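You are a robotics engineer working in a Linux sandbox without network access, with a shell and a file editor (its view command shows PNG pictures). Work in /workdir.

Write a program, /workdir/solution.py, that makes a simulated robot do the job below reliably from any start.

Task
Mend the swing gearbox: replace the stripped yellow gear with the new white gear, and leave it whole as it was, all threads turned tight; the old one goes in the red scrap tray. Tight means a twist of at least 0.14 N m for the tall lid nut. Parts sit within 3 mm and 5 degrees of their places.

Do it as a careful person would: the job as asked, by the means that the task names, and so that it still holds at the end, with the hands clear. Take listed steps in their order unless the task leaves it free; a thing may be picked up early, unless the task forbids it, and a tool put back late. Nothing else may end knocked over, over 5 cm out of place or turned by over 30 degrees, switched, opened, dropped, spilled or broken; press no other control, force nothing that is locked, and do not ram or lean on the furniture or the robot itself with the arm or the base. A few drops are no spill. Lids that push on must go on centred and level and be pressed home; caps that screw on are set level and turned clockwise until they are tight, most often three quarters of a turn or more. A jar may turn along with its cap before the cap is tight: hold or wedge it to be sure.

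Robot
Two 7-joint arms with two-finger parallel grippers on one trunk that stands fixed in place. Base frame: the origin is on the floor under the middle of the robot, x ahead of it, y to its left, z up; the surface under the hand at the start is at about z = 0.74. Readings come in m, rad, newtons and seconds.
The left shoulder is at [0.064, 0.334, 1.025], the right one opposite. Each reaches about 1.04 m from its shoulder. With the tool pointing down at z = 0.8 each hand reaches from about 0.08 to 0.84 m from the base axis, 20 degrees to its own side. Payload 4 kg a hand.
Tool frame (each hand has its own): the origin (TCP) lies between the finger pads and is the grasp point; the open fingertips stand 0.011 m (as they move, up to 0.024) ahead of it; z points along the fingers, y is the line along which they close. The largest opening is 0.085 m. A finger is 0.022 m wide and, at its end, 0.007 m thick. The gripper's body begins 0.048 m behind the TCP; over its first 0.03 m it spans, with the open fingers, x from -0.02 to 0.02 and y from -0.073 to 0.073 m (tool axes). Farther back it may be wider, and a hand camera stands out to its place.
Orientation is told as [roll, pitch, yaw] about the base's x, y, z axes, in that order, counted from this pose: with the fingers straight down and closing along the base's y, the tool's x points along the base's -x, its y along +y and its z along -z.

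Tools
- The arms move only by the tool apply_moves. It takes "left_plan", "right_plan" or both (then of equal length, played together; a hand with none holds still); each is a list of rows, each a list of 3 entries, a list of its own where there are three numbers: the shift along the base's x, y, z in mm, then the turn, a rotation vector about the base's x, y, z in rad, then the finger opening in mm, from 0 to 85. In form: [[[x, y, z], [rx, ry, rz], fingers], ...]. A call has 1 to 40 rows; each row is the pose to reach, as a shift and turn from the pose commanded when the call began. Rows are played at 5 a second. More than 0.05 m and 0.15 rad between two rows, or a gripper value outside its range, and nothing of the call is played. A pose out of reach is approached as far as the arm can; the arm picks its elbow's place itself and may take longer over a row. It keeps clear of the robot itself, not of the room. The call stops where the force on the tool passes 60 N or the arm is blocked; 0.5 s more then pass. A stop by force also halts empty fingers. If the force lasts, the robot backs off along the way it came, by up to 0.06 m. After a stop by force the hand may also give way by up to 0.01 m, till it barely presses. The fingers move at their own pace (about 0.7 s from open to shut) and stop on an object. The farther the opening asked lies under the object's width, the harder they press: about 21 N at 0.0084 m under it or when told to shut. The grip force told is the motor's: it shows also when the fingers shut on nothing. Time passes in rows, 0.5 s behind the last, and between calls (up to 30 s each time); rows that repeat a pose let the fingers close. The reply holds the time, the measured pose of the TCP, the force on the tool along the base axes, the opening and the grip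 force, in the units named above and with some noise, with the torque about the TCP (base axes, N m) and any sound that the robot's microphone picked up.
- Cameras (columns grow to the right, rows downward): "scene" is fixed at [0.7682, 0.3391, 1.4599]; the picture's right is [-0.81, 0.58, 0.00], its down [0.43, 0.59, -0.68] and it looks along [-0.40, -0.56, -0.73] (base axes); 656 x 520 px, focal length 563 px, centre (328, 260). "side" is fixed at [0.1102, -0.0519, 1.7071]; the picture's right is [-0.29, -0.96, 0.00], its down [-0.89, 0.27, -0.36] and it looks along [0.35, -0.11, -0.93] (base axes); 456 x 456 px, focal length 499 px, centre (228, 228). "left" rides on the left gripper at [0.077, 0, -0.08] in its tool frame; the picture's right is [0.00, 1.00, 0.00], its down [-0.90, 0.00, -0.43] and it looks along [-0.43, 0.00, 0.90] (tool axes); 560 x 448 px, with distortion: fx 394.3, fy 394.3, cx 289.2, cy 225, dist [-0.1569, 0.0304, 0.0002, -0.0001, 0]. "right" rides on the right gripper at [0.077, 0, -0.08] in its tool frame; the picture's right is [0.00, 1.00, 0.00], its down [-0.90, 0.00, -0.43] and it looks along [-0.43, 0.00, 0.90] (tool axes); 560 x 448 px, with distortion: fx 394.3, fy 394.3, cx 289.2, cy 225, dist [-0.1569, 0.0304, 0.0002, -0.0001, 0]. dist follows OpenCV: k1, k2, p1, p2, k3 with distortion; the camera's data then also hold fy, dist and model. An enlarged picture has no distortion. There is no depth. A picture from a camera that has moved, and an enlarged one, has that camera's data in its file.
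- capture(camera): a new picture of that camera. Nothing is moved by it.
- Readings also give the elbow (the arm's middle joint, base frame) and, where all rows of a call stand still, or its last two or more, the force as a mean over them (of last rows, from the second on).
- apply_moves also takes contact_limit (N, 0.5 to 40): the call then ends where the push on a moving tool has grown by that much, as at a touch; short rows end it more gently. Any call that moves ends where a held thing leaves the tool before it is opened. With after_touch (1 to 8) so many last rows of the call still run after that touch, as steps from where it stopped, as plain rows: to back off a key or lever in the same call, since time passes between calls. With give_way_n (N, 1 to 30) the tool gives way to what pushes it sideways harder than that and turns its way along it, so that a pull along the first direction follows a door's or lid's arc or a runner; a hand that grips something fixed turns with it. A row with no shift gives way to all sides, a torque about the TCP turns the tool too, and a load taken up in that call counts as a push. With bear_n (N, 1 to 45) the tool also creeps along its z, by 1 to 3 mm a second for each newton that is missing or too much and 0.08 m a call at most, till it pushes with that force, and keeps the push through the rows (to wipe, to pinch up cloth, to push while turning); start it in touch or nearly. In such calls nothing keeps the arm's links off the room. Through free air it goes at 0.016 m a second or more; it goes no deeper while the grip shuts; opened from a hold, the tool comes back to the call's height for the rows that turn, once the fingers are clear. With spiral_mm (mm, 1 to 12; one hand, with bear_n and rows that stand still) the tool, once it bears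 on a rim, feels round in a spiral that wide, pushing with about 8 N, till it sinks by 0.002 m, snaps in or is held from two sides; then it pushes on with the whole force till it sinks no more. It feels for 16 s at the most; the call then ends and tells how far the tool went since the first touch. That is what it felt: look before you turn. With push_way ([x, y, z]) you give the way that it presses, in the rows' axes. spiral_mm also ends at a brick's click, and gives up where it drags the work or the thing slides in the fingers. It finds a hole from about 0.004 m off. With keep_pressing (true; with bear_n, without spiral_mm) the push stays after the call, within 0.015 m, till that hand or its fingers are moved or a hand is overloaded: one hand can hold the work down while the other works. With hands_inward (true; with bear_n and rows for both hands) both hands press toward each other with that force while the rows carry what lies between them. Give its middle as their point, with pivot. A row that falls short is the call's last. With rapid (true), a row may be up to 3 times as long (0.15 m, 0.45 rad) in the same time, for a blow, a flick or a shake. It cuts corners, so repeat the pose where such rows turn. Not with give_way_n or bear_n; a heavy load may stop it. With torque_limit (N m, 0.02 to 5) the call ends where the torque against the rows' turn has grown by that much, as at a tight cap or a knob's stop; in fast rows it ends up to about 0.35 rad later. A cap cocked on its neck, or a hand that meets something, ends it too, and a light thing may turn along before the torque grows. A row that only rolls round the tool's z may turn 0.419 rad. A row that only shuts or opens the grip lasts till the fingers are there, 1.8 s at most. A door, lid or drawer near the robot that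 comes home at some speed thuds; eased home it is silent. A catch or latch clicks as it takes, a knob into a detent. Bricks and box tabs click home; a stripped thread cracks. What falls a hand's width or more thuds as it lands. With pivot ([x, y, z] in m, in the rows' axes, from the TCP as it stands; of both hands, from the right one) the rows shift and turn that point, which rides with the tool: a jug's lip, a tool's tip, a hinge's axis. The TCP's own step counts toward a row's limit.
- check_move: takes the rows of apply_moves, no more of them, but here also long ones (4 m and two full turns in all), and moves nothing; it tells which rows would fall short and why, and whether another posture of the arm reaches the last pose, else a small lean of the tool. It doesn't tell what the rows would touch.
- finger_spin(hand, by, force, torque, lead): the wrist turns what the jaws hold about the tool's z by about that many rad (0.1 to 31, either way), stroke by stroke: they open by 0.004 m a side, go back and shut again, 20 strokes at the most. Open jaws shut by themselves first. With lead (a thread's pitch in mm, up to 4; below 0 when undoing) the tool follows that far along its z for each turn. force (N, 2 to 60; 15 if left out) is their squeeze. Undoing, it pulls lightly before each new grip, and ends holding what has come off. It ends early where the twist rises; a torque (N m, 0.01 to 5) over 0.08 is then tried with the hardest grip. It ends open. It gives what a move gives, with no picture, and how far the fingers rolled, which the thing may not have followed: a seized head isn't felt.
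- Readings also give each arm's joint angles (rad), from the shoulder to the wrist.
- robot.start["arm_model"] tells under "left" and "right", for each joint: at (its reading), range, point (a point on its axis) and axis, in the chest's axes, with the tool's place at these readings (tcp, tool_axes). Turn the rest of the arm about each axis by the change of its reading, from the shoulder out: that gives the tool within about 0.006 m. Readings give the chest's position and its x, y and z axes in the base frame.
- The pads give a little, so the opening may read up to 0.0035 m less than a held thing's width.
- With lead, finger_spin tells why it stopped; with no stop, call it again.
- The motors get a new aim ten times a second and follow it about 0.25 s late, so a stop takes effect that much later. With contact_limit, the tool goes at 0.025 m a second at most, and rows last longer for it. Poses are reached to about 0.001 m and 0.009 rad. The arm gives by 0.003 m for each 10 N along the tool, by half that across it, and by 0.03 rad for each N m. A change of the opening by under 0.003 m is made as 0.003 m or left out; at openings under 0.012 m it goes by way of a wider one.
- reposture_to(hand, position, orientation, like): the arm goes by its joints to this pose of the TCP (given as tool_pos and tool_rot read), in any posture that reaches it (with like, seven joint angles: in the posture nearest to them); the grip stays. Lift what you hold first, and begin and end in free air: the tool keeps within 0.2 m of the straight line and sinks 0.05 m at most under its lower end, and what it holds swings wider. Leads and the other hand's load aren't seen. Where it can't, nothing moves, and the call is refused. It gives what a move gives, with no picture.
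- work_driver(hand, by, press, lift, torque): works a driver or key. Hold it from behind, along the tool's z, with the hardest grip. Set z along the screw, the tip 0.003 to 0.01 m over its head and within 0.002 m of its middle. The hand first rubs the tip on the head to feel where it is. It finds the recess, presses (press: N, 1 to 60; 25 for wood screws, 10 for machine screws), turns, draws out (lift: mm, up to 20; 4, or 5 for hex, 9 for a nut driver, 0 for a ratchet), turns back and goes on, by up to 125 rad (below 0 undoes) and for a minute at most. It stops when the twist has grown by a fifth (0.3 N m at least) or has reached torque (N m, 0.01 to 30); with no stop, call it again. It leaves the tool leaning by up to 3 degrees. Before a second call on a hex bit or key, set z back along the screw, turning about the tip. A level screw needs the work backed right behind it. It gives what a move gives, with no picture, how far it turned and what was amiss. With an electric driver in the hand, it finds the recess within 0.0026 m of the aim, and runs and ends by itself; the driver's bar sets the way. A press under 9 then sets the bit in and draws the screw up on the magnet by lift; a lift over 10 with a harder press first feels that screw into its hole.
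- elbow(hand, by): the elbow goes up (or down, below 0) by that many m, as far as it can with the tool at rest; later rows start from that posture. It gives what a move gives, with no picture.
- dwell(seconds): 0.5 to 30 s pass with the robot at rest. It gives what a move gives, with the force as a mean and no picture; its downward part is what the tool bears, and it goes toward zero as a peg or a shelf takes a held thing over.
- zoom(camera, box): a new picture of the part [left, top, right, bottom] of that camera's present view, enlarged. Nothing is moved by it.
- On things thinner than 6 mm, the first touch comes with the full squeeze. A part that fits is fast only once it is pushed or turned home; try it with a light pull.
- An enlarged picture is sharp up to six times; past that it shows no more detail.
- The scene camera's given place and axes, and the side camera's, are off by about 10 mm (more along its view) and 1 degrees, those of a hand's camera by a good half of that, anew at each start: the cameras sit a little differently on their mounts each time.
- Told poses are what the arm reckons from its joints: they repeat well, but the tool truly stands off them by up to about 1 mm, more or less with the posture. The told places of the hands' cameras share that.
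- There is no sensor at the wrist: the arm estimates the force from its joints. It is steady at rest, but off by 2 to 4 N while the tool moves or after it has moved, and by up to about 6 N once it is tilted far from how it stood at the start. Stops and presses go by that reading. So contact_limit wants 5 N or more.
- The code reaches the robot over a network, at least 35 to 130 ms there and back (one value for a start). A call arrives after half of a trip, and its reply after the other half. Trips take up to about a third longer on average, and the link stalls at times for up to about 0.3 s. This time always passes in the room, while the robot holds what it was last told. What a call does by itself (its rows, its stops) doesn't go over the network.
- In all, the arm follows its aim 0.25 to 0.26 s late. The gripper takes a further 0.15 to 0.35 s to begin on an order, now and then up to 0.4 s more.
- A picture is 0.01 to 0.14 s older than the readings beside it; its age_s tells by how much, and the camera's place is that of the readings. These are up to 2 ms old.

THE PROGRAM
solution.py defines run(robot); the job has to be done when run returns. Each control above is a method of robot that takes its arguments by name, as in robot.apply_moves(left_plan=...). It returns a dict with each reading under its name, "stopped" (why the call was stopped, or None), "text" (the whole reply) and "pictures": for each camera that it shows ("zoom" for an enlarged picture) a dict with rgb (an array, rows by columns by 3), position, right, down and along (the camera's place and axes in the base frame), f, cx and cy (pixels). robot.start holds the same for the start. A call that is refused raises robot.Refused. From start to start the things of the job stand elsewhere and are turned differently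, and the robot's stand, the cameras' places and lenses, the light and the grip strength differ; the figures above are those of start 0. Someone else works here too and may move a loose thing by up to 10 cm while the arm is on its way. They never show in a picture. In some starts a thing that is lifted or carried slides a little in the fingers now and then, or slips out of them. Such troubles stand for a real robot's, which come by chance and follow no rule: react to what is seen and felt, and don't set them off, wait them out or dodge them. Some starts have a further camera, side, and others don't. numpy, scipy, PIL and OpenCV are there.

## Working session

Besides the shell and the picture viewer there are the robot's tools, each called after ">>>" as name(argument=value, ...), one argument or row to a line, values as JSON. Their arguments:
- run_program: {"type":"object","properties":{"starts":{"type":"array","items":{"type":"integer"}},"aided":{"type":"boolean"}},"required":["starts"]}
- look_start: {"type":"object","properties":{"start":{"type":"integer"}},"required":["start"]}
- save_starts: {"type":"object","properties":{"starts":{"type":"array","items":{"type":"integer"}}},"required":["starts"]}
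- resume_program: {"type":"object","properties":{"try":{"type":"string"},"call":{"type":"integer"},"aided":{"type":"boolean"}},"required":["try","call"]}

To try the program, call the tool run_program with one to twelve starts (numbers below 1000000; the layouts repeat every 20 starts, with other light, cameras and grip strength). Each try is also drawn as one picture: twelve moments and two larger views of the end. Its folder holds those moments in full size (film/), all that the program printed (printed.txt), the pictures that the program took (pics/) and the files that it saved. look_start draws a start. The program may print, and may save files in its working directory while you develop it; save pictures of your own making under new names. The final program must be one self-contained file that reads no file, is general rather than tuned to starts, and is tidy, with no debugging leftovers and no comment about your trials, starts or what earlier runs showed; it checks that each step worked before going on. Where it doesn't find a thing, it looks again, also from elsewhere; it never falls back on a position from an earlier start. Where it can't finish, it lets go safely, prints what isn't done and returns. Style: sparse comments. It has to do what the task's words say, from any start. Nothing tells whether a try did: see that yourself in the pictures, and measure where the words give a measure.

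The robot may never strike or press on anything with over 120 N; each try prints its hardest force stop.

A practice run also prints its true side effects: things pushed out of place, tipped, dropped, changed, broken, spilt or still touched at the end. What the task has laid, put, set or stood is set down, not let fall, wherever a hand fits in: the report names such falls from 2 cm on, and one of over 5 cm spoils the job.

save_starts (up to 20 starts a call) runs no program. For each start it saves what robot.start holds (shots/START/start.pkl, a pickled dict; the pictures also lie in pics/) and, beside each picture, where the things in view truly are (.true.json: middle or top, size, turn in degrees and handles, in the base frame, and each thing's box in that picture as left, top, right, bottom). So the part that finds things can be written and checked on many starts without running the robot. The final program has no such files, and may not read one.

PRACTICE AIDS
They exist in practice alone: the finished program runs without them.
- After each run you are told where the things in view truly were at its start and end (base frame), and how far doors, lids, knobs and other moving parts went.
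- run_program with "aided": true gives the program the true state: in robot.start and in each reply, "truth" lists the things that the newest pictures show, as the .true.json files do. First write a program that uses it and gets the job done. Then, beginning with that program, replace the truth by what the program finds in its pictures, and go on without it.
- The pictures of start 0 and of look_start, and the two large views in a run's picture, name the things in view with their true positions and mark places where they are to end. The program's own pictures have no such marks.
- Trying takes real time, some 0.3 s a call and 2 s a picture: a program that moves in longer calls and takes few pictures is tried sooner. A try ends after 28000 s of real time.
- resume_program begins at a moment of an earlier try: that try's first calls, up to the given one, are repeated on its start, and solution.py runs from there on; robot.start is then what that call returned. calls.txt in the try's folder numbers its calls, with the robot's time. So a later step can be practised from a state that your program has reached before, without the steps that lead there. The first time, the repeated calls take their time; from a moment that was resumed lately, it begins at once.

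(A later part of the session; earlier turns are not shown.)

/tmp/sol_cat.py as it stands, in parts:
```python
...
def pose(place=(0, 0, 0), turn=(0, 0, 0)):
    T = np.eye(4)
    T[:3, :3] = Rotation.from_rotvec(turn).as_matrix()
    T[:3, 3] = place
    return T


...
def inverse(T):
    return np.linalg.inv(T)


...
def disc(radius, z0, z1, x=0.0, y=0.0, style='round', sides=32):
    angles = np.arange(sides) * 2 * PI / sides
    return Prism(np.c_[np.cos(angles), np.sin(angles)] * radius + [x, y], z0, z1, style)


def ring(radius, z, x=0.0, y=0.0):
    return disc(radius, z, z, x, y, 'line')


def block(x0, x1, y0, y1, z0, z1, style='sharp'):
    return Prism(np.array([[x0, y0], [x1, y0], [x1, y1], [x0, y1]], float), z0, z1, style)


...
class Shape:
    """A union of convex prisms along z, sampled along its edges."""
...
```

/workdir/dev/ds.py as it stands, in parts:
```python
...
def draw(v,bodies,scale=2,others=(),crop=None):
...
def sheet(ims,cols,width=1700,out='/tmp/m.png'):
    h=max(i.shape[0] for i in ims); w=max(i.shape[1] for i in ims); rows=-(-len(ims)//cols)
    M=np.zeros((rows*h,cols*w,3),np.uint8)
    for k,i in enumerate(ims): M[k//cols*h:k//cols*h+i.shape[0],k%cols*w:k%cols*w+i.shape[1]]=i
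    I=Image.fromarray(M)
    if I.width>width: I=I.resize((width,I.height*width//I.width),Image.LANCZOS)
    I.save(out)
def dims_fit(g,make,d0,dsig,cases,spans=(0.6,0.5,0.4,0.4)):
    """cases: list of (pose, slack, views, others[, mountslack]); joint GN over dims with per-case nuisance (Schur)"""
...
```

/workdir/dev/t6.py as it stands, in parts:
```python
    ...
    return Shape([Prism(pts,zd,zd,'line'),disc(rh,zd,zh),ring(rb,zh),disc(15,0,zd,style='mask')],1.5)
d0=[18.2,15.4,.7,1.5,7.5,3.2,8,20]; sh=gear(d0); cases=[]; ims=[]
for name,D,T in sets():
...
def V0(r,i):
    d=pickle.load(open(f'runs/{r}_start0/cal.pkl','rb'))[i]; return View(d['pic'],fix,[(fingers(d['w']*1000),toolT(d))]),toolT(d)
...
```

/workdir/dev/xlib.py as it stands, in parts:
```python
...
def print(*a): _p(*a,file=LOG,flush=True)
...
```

View /tmp/m.png

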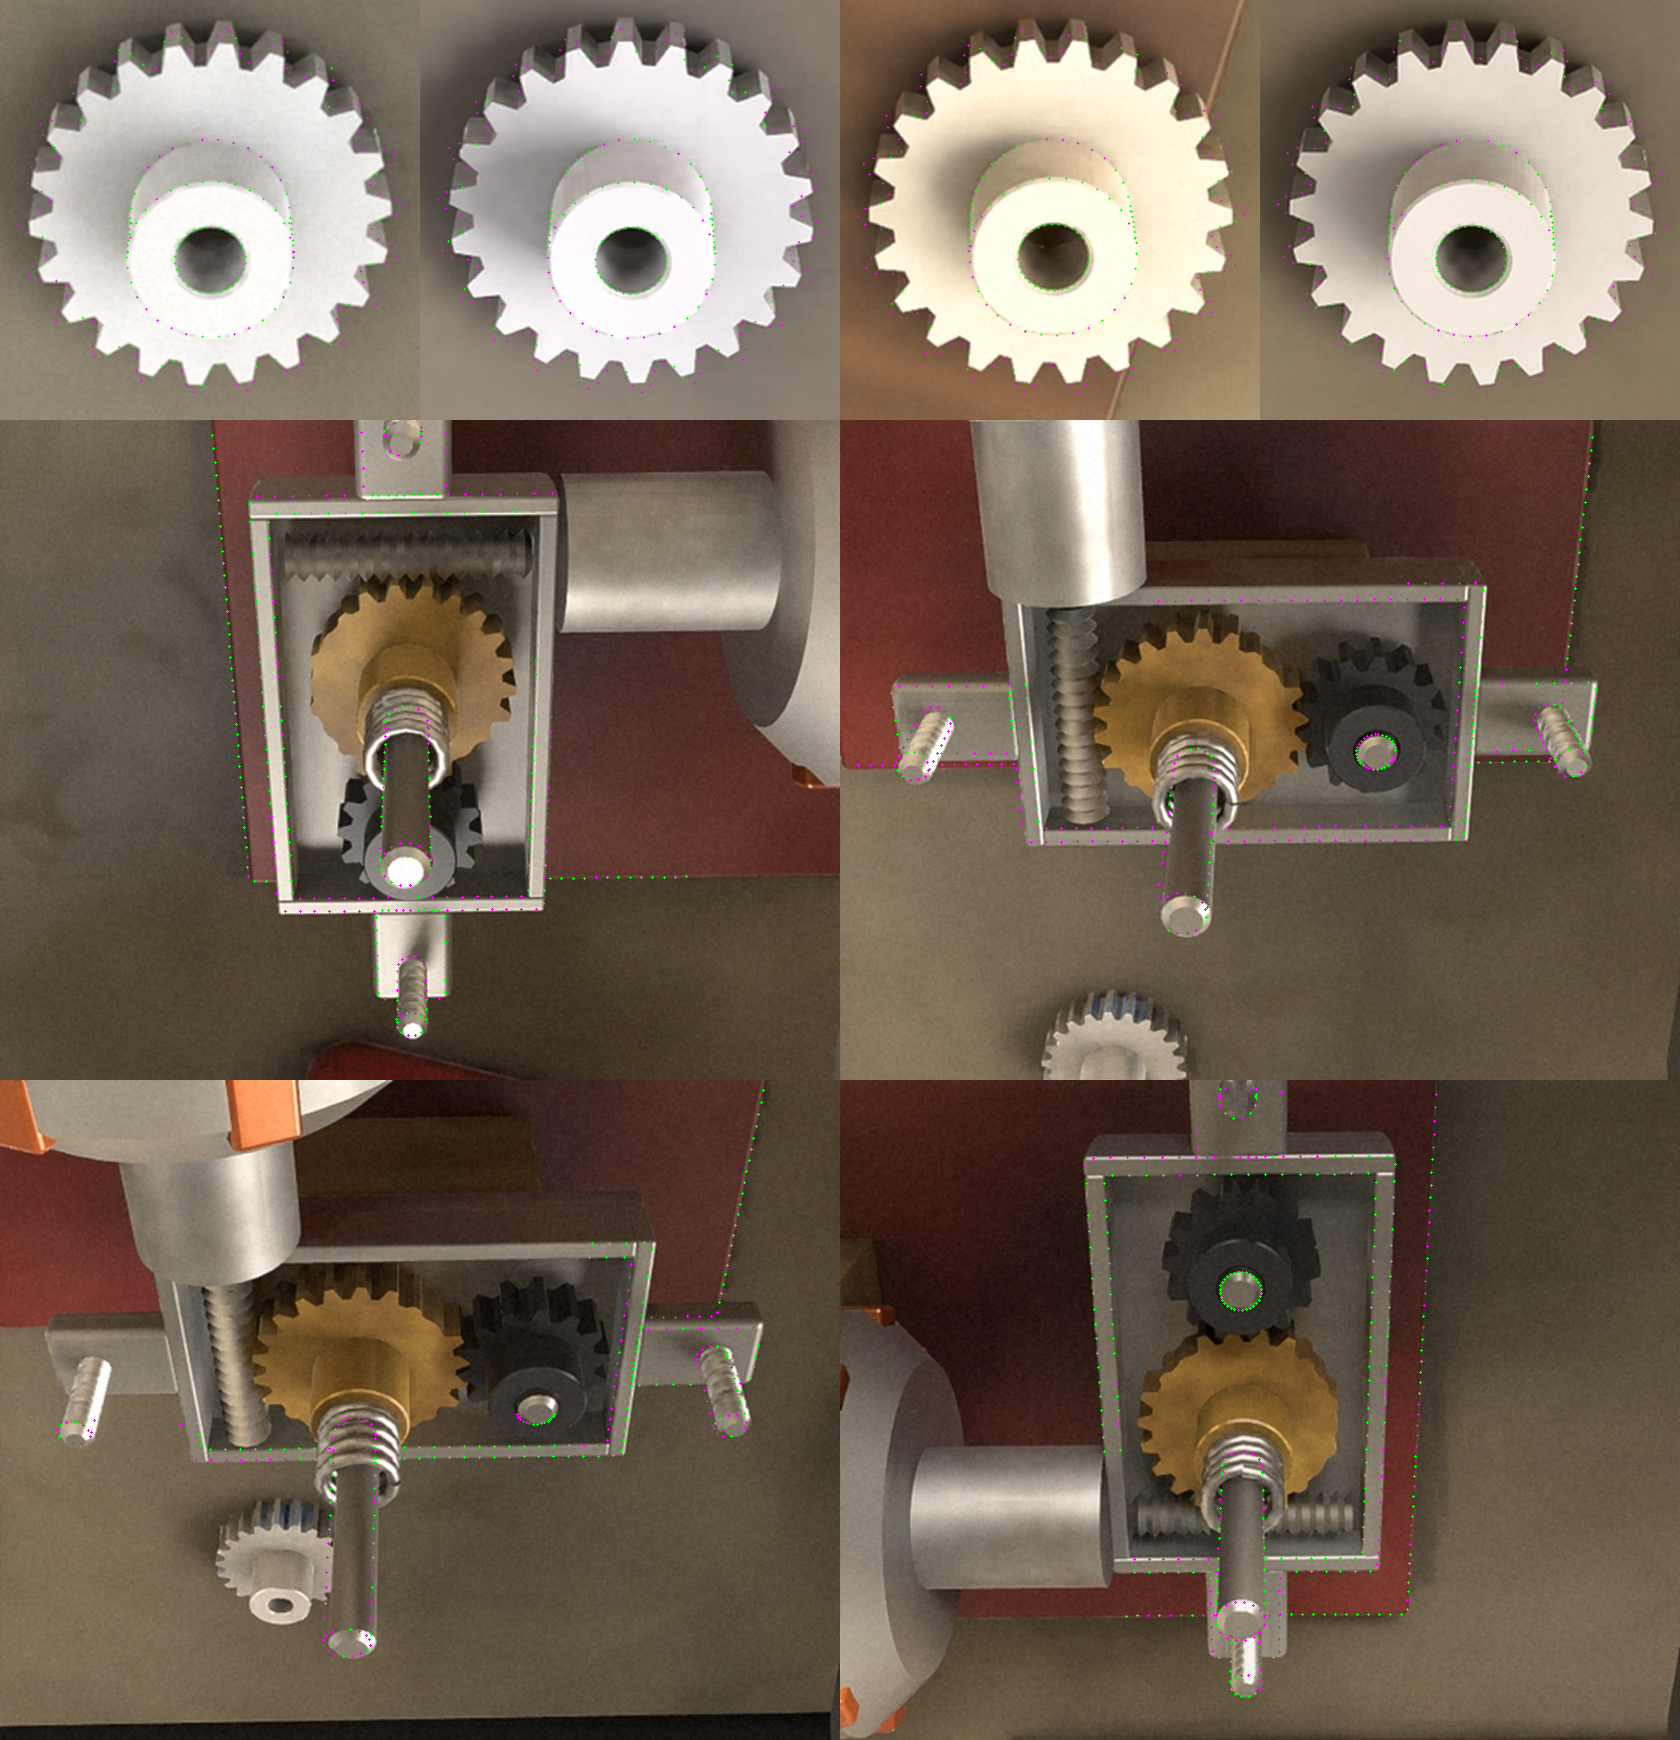

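```bash
cd /workdir; sed -i 's/^d0=\[18.2,15.4,.7,1.5,7.5,3.2,8,20\]/d0=[17.3,15.1,.7,1.5,7.5,3.2,8,20]/' dev/t6.py; sed -i '/^def housing/,$d' dev/t6.py; cat >> dev/t6.py <<'E'
def nut(d):
    r,R,z=d; return Shape([disc(r,0,z),disc(R,z,40)])
cases=[]
for r,i in(('012',0),('016',1),('016',2)):
    v,T=V0(r,i); cases.append(dict(pose=T@pose([0,0,54],[0,PI,0]),slack=[1,1,1,.03,.03,.001],views=[v]))
d,sd,sc=dims_fit(g,nut,[5.5,9.7,29.5],[.5,.1,1],cases,(1.5,1,.6,.4,.3)); print('nut',d,sd,sc,[(inverse(c['pose'])@c['fit'])[:3,3] for c in cases])
ims+=[draw(c['views'][0],[(nut(d),c['fit'])],crop=420) for c in cases]
def spring(d):
    r,q,z0,z1,zq=d; return Shape([disc(r,z0,z1),ring(q,zq)])
cases=[]
v,T=V0('013',1); cases.append(dict(pose=T@pose([0,0,25],[0,PI,0]),slack=[.5,.5,.3,.01,.01,.001],views=[v]))
v,T=V0('013',2); cases.append(dict(pose=pose([T[0,3],T[1,3],752.4]),slack=[1,1,.3,.01,.01,.001],views=[v]))
cases.append(dict(pose=pose([390.2,-149.6,812.4]),slack=[1,1,.3,.01,.01,.001],views=[V0('012',i)[0] for i in (4,5,6,7)],others=[(Shape([disc(3,0,111)]),pose([390.2,-149.6,740.4]))]))
d,sd,sc=dims_fit(g,spring,[7,5.2,.8,11.3,11.3],[.3,.5,.5,.5,.5],cases,(1.,.6,.4,.3)); print('spring',d,sd,sc,[(inverse(c['pose'])@c['fit'])[:3,3] for c in cases])
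ims+=[draw(c['views'][0],[(spring(d),c['fit'])],crop=420) for c in cases]
def lid(d):
    rb,zb,rh,re,ze,rq=d
    return Shape([block(-23,23,-44,30,0,30),disc(rb,30,zb),ring(rh,zb)]+[p for y in(42,-56) for p in (disc(re,0,ze,0,y,sides=16),ring(rq,ze,0,y))],2)
cases=[]
v,T=V0('015',6); cases.append(dict(pose=pose([345.5,42.5,752.4]),slack=[2,2,.3,.01,.01,.05],views=[v]))
v,T=V0('015',7); cases.append(dict(pose=pose([390.2,-150,861]),slack=[2,2,1,.02,.02,.05],views=[v]))
v,T=V0('012',2); cases.append(dict(pose=pose([390.2,-149,859]),slack=[2,2,1,.02,.02,.05],views=[v]))
v,T=V0('016',0); cases.append(dict(pose=pose([390.2,-149.6,798.4]),slack=[2,2,1,.01,.01,.05],views=[v]))
d,sd,sc=dims_fit(g,lid,[9,37,3.5,6,4,3],[.3,.3,.5,1,.5,.5],cases,(2,1.5,1.,.6,.4,.3)); print('lid',d,sd,sc,[(inverse(c['pose'])@c['fit'])[:3,3] for c in cases])
ims+=[draw(c['views'][0],[(lid(d),c['fit'])],crop=420) for c in cases[:2]]
sheet(ims,4)
E
time python dev/t6.py | tail -8
```

```text
023_start34 23 0.48 [-0.688  0.415  1.278] 5.4
023_start35 22 0.39 [0.1   0.123 0.736] 6.0
023_start36 23 0.57 [-0.622  0.849  0.544] 5.6
023_start39 22 0.45 [-1.685  0.412  1.045] 5.1
[17.151 14.948  0.701  1.498  7.516  3.189  8.167 19.91 ] [0.008 0.012 0.207 0.218 0.004 0.005 0.167 0.167] [0.659 0.512 0.517 0.778 0.826 0.527 0.571 0.432 0.521 0.364 0.577 0.398 0.666 0.504]
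nut [ 5.464  9.601 28.22 ] [0.023 0.041 0.073] [0.461 0.387 0.448] [array([ 0.573,  0.309, -0.432]), array([ 0.222, -0.121,  0.222]), array([-0.63 ,  0.166, -0.173])]
spring [ 6.922  5.151  0.508 11.158 11.257] [0.014 0.015 0.189 0.184 0.184] [0.359 0.266 0.4  ] [array([ 0.002,  0.156, -0.251]), array([ 0.067,  0.007, -0.094]), array([ 0.037, -0.24 ,  0.009])]
lid [ 8.981 37.298  3.647  7.114  3.03   2.974] [0.031 0.079 0.039 0.038 0.234 0.035] [0.755 0.655 0.343 0.775] [array([-0.132, -0.343, -0.154]), array([0.042, 0.458, 0.671]), array([-0.196,  0.017,  0.462]), array([-0.195, -0.154, -0.161])]
real	0m4.906s
user	0m4.835s
sys	0m0.205s
```

View /tmp/m.png

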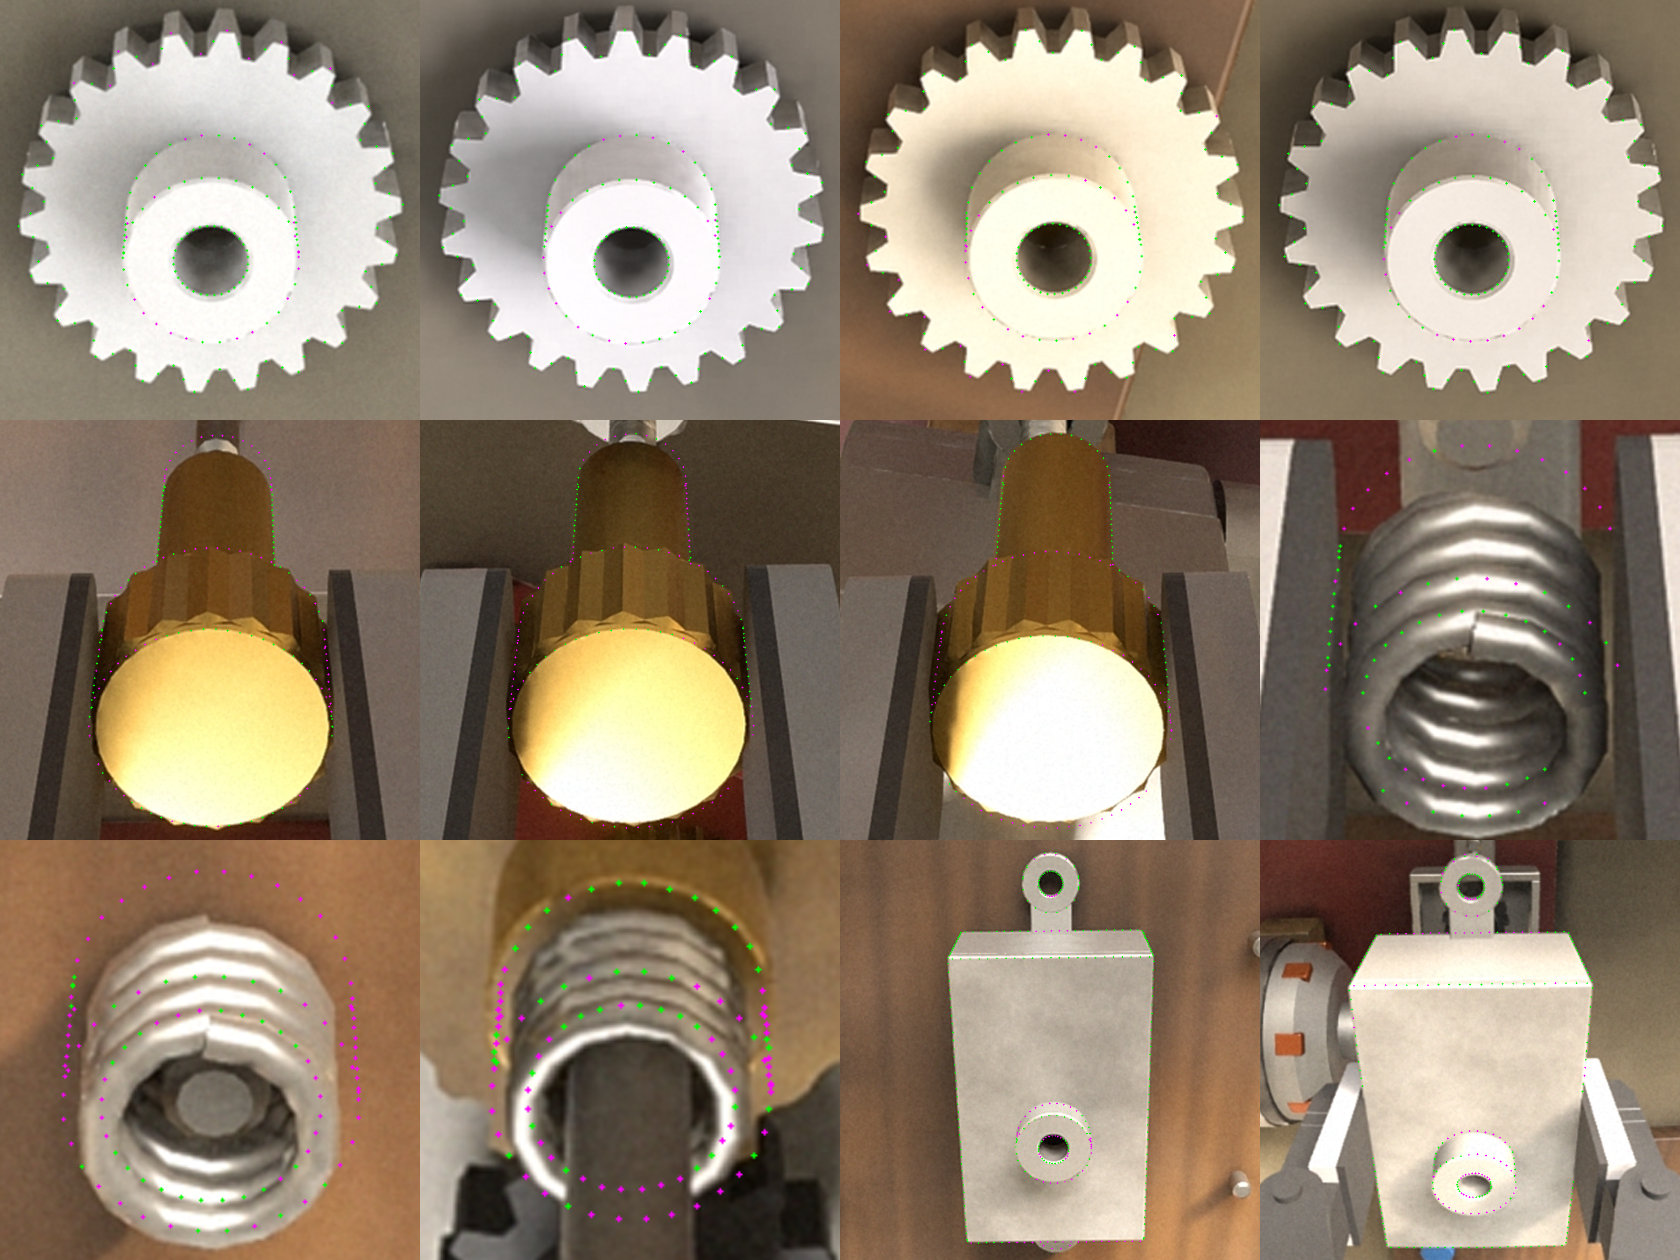

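```bash
cd /workdir && ls -la . src dev && cat src/a_core.py
```

```text
.:
total 44
drwxr-xr-x  8 agent agent 4096 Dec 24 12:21 .
drwxr-xr-x 22 root  root  4096 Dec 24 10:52 ..
drwxr-xr-x  2 agent agent 4096 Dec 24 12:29 dev
drwxr-xr-x  2 agent agent 4096 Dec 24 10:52 pics
drwxr-xr-x 42 agent agent 4096 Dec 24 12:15 runs
drwxr-xr-x 22 agent agent 4096 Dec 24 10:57 shots
-rw-r--r--  1 agent agent 5900 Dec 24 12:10 solution.py
drwxr-xr-x  2 agent agent 4096 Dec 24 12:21 src
drwxr-xr-x  3 agent agent 4096 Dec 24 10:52 start0

dev:
total 72
drwxr-xr-x 2 agent agent 4096 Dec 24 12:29 .
drwxr-xr-x 8 agent agent 4096 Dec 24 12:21 ..
-rw-r--r-- 1 agent agent 3822 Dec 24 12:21 ds.py
-rw-r--r-- 1 agent agent 3765 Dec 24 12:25 fix.pkl
-rwxr-xr-x 1 agent agent   62 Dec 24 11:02 mk.sh
-rw-r--r-- 1 agent agent  563 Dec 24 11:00 mont.py
-rw-r--r-- 1 agent agent  364 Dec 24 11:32 show.py
-rw-r--r-- 1 agent agent 1143 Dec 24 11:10 t1.py
-rw-r--r-- 1 agent agent 1505 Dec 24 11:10 t2.py
-rw-r--r-- 1 agent agent  933 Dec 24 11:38 t3.py
-rw-r--r-- 1 agent agent 1609 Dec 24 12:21 t4.py
-rw-r--r-- 1 agent agent 2343 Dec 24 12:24 t5.py
-rw-r--r-- 1 agent agent 3619 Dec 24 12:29 t6.py
-rw-r--r-- 1 agent agent  584 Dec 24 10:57 truth.py
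-rw-r--r-- 1 agent agent 5886 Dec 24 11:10 vis.py
-rw-r--r-- 1 agent agent 4277 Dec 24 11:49 xlib.py

src:
total 24
drwxr-xr-x 2 agent agent  4096 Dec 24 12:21 .
drwxr-xr-x 8 agent agent  4096 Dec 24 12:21 ..
-rw-r--r-- 1 agent agent 13058 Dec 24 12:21 a_core.py
"""Replace the stripped gear of the swing gearbox with the right arm and its hand camera.

Lengths are in mm, poses are 4 x 4 matrices in the base frame.
"""
from collections import namedtuple
from dataclasses import dataclass

import cv2
import numpy as np
from scipy.spatial.transform import Rotation

PI = np.pi
UP = np.array([0.0, 0.0, 1.0])


class Trouble(Exception):
    """A step did not work and could not be put right."""


# ---------------------------------------------------------------- poses

def pose(place=(0, 0, 0), turn=(0, 0, 0)):
    T = np.eye(4)
    T[:3, :3] = Rotation.from_rotvec(turn).as_matrix()
    T[:3, 3] = place
    return T


def spun(angle):
    return pose(turn=UP * angle)


def raised(T, height):
    return pose(UP * height) @ T


def placed(T, place):
    return pose(np.asarray(place) - T[:3, 3]) @ T


def inverse(T):
    return np.linalg.inv(T)


def mapped(T, points):
    return np.asarray(points, float) @ T[:3, :3].T + T[:3, 3]


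def rotvec(T):
    return Rotation.from_matrix(T[:3, :3]).as_rotvec()


def heading(T):
    return np.arctan2(T[1, 0] - T[0, 1], T[0, 0] + T[1, 1])


def lean(T):
    return np.arccos(np.clip(T[2, 2], -1, 1))


def gap(A, B):
    return np.linalg.norm(A[:3, 3] - B[:3, 3])


def wrap(angle, period=2 * PI):
    return (angle + period / 2) % period - period / 2


def level(angle):
    return np.array([np.cos(angle), np.sin(angle), 0.0])


# ---------------------------------------------------------------- shapes

# Styles: 'sharp' shows all edges, 'round' rims and silhouettes, 'line' a flat outline, 'mask' only hides.
Prism = namedtuple('Prism', 'corners z0 z1 style')


def disc(radius, z0, z1, x=0.0, y=0.0, style='round', sides=32):
    angles = np.arange(sides) * 2 * PI / sides
    return Prism(np.c_[np.cos(angles), np.sin(angles)] * radius + [x, y], z0, z1, style)


def ring(radius, z, x=0.0, y=0.0):
    return disc(radius, z, z, x, y, 'line')


def block(x0, x1, y0, y1, z0, z1, style='sharp'):
    return Prism(np.array([[x0, y0], [x1, y0], [x1, y1], [x0, y1]], float), z0, z1, style)


def shifted(prisms, x, y, z):
    return [Prism(p.corners + [x, y], p.z0 + z, p.z1 + z, p.style) for p in prisms]


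class Shape:
    """A union of convex prisms along z, sampled along its edges."""

    def __init__(self, prisms, step=1.0):
        self.prisms, self.hulls, rows = prisms, [], []

        def sample(a, b, faces=np.zeros(6)):
            length = np.linalg.norm(b - a)
            count = max(1, int(length / step + 0.37))
            rows.extend(np.r_[a + (b - a) * (i + 0.5) / count, (b - a) / length, faces] for i in range(count))

        for corners, z0, z1, style in prisms:
            sides = np.roll(corners, -1, axis=0) - corners
            normals = np.c_[sides[:, 1], -sides[:, 0], np.zeros(len(sides))] / np.hypot(*sides.T)[:, None]
            if style != 'line':
                self.hulls.append((np.vstack([normals, UP, -UP]), np.r_[(normals[:, :2] * corners).sum(1), z1, -z0]))
            for i, corner in enumerate(corners if style != 'mask' else []):
                for z in {z0, z1}:
                    sample(np.r_[corner, z], np.r_[corner + sides[i], z])
                if style != 'line':
                    sample(np.r_[corner, z0], np.r_[corner, z1], np.r_[normals[i - 1], normals[i]] * (style == 'round'))
        self.points, self.tangents, self.before, self.after = np.split(np.reshape(rows, (-1, 12)), 4, axis=1)

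    def hides(self, points, eye):
        hidden = np.zeros(len(points), bool)
        for normals, offsets in self.hulls:
            outside = points @ normals.T - offsets + 0.15
            rate = (eye - points) @ normals.T + 1e-9
            crossing = -outside / rate
            hidden |= np.where(rate < 0, crossing, 0).max(1).clip(0) < np.where(rate > 0, crossing, 1).min(1).clip(None, 1)
        return hidden

    def seen_from(self, eye):
        sight = eye - self.points
        index = np.flatnonzero((sight * self.before).sum(1) * (sight * self.after).sum(1) <= 0)
        return index[~self.hides(self.points[index], eye)]


def tip_reach(opening):
    """How far the fingertips stand ahead of the TCP."""
    return np.interp(opening, [0, 20, 40, 62, 85], [24.3, 23.5, 21.5, 17.5, 11.0])


def fingers(opening):
    half, tip = opening / 2, tip_reach(opening)
    boxes = [(12.0, half - 0.3, half + 9, tip - 42, tip + 1), (15.0, half + 5, half + 16, tip - 42, tip - 6),
             (21.0, half - 4, half + 45, -70, tip - 36)]
    return Shape([block(-x, x, *sorted((side * y0, side * y1)), z0, z1, 'mask')
                  for x, y0, y1, z0, z1 in boxes for side in (-1, 1)])


# ---------------------------------------------------------------- pictures

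def told_camera(picture):
    u, _, vt = np.linalg.svd(np.array([picture['right'], picture['down'], picture['along']]).T)
    T = pose(np.array(picture['position']) * 1000)
    T[:3, :3] = u @ vt
    return T


class View:
    """A picture of the hand camera. `fix` is the error of the camera's mount, `screens` what hides the scene."""

    def __init__(self, picture, fix, screens=()):
        self.rgb = np.asarray(picture['rgb'], np.float32)
        self.smooth = cv2.GaussianBlur(self.rgb, (0, 0), 0.8)
        self.focal, self.centre = picture['f'], np.array([picture['cx'], picture['cy']])
        self.lens = np.array(picture.get('dist', np.zeros(5)), float)
        self.told, self.fix, self.screens = told_camera(picture), fix, list(screens)

    @property
    def camera(self):
        return self.told @ self.fix

    @property
    def eye(self):
        return self.camera[:3, 3]

    def pixels(self, local):
        x, y = (local[..., :2] / local[..., 2:].clip(1)).clip(-1.5, 1.5).T
        k1, k2, p1, p2, k3 = self.lens
        r2 = x * x + y * y
        gain = 1 + r2 * (k1 + r2 * (k2 + r2 * k3))
        return self.centre + self.focal * np.array([x * gain + 2 * p1 * x * y + p2 * (r2 + 2 * x * x),
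                                                    y * gain + p1 * (r2 + 2 * y * y) + 2 * p2 * x * y]).T

    def project(self, points):
        return self.pixels(mapped(inverse(self.camera), points))

    def inside(self, uv):
        return ((uv > 4) & (uv < np.array(self.rgb.shape[1::-1]) - 5)).all(-1)

    def clear(self, points, others=()):
        free = self.inside(self.project(points))
        for shape, T in self.screens + list(others):
            index, back = np.flatnonzero(free), inverse(T)
            free[index] = ~shape.hides(mapped(back, points[index]), mapped(back, self.eye))
        return free

    def scale(self, point):
        return self.focal / np.linalg.norm(point - self.eye)

    def onto(self, points, z):
        """Where the lines of sight through these points meet the level z."""
        return self.eye + (points - self.eye) * (z - self.eye[2]) / (points[..., 2:] - self.eye[2])

    def read(self, uv, image=None):
        uv = uv.astype(np.float32)
        return cv2.remap(self.smooth if image is None else image, uv[..., 0], uv[..., 1], cv2.INTER_CUBIC,
                         borderMode=cv2.BORDER_REPLICATE)

    def plan(self, centre, cells, cell):
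        """The picture redrawn on a level grid round `centre`, the grid, and where it is in view."""
        steps = np.arange(-cells, cells + 1) * cell
        grid = centre + np.dstack([*np.meshgrid(steps, steps), np.zeros((len(steps),) * 2)])
        uv = self.project(grid)
        image = cv2.GaussianBlur(self.rgb, (0, 0), max(0.6, 0.5 * cell * self.scale(centre)))
        return self.read(uv, image), grid, self.inside(uv)

    def edges(self, shape, T, others=()):
        """Visible edge points in the shape's frame, with their pixels and normals in the picture."""
        index = shape.seen_from(mapped(inverse(T), self.eye))
        index = index[self.clear(mapped(T, shape.points[index]), others)]
        points = shape.points[index]
        uv = self.project(mapped(T, points))
        along = self.project(mapped(T, points + 0.1 * shape.tangents[index])) - uv
        return points, uv, along[:, ::-1] * [1, -1] / (np.hypot(*along.T)[:, None] + 1e-9)

    def nearest_edges(self, uv, normals, reach):
        """Offsets along the normals to the likeliest edges, and their contrast."""
        steps = np.arange(-reach - 1, reach + 1.01, 0.5)
        lines = uv[:, None] + steps[:, None] * normals[:, None]
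        along = normals[:, None, ::-1] * [1.2, -1.2]
        profile = (self.read(lines - along) + self.read(lines) + self.read(lines + along)) / 3
        slope = np.linalg.norm(profile[:, 2:] - profile[:, :-2], axis=2)
        low, mid, high, steps = slope[:, :-2], slope[:, 1:-1], slope[:, 2:], steps[2:-2]
        peaks = (mid >= low) & (mid > high)
        best = np.arange(len(uv)), np.argmax(peaks * np.sqrt(mid) * np.exp(-1.4 * (steps / reach) ** 2), axis=1)
        curve = np.minimum(low[best] - 2 * mid[best] + high[best], -1e-6)
        return steps[best[1]] + 0.25 * np.clip((low[best] - high[best]) / curve, -1, 1), mid[best] * peaks[best]


def directions(image, floor=3.0):
    """Edge direction at doubled angle, near unit length wherever there is a distinct edge."""
    gx, gy = (cv2.Sobel(image, cv2.CV_32F, *order, scale=1 / 8) for order in ((1, 0), (0, 1)))
    xx, yy, xy = (gx * gx).sum(2), (gy * gy).sum(2), (gx * gy).sum(2)
    return np.dstack([xx - yy, 2 * xy]) / (xx + yy + floor ** 2 + 3 * np.median(xx + yy))[..., None]


def doubled(normals):
    angle = 2 * np.arctan2(normals[:, 1], normals[:, 0])
    return np.c_[np.cos(angle), np.sin(angle)].astype(np.float32)


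def scan(shape, poses, views, reach, cell, others=()):
    """Slide each pose sideways by up to `reach` to where its edges match best; best poses first."""
    centre = np.mean([mapped(T, shape.points.mean(0)) for T in poses], axis=0)
    slide = int(reach / cell)
    scores = np.zeros((len(poses), 2 * slide + 1, 2 * slide + 1), np.float32)
    for view in views:
        outlines = []
        for T in poses:
            index = shape.seen_from(mapped(inverse(T), view.eye))
            points = view.onto(mapped(T, shape.points[index]), centre[2])
            along = view.onto(mapped(T, shape.points[index] + 0.1 * shape.tangents[index]), centre[2]) - points
            outlines.append((np.rint((points - centre)[:, :2] / cell).astype(int), -doubled(along)))
        half = max(np.abs(cells).max() for cells, _ in outlines)
        image, _, seen = view.plan(centre, half + slide, cell)
        field = cv2.GaussianBlur(directions(image) * seen[..., None], (0, 0), 0.8)
        for score, (cells, weights) in zip(scores, outlines):
            template = np.zeros((2 * half + 1, 2 * half + 1, 2), np.float32)
            np.add.at(template, tuple(cells.T[::-1] + half), weights / len(cells))
            score += cv2.matchTemplate(field, template, cv2.TM_CCORR)
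    found = []
    for i in np.argsort(-scores.max((1, 2))):
        row, column = np.unravel_index(scores[i].argmax(), scores[i].shape)
        found.append(pose(np.array([column - slide, row - slide, 0]) * cell) @ poses[i])
    return found


Match = namedtuple('Match', 'pose score')
NO_MATCH = Match(None, 0.0)


def fit(shape, start, views, slack, reaches=(2, 1.2, 0.8, 0.5, 0.4), others=(), mount_slack=None):
    """Refine a pose on the edges in the views; the score is the share of edges that were found.

    `slack` tells how far the pose may stray along and about its own axes. With `mount_slack` the
    views' common mount error is refined too.
    """
    spread = np.r_[slack, () if mount_slack is None else mount_slack]
    x, first_fix, tiny = np.zeros(len(spread)), views[0].fix, 1e-4
    nudges = [pose(step[:3], step[3:]) for step in np.eye(6) * tiny]
    T = start
    for reach in np.repeat(reaches, 2):
        system, pull, found, total = np.diag(spread ** -2.0), -x / spread ** 2, 0.0, 0
        for view in views:
            points, uv, normals = view.edges(shape, T, others)
            if len(points) < 8:
                continue
            scale = view.scale(mapped(T, points.mean(0)))
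            span = max(2.0, reach * scale)
            offsets, contrast = view.nearest_edges(uv, normals, span)
            distinct = np.clip((contrast - 3) / 10, 0, 1)
            weights = distinct / (1 + (offsets / (0.35 * span)) ** 2) ** 2
            chain = inverse(view.camera) @ T
            chains = [chain @ N for N in nudges] + [inverse(N) @ chain for N in nudges[:len(x) - 6]]
            J = np.array([((view.pixels(mapped(C, points)) - uv) * normals).sum(1) for C in chains]) / tiny
            weighted = J * weights * 40 / len(points) / (0.15 * span) ** 2
            system += weighted @ J.T
            pull += weighted @ offsets
            found += (distinct * (np.abs(offsets) < 0.4 * span)).sum()
            total += len(points)
        x += np.linalg.solve(system, pull)
        T = start @ pose(x[:3], x[3:6])
        for view in views if len(x) > 6 else ():
            view.fix = first_fix @ pose(x[6:9], x[9:])
    return Match(T, found / max(total, 0.1 * len(shape.points), 1))
```

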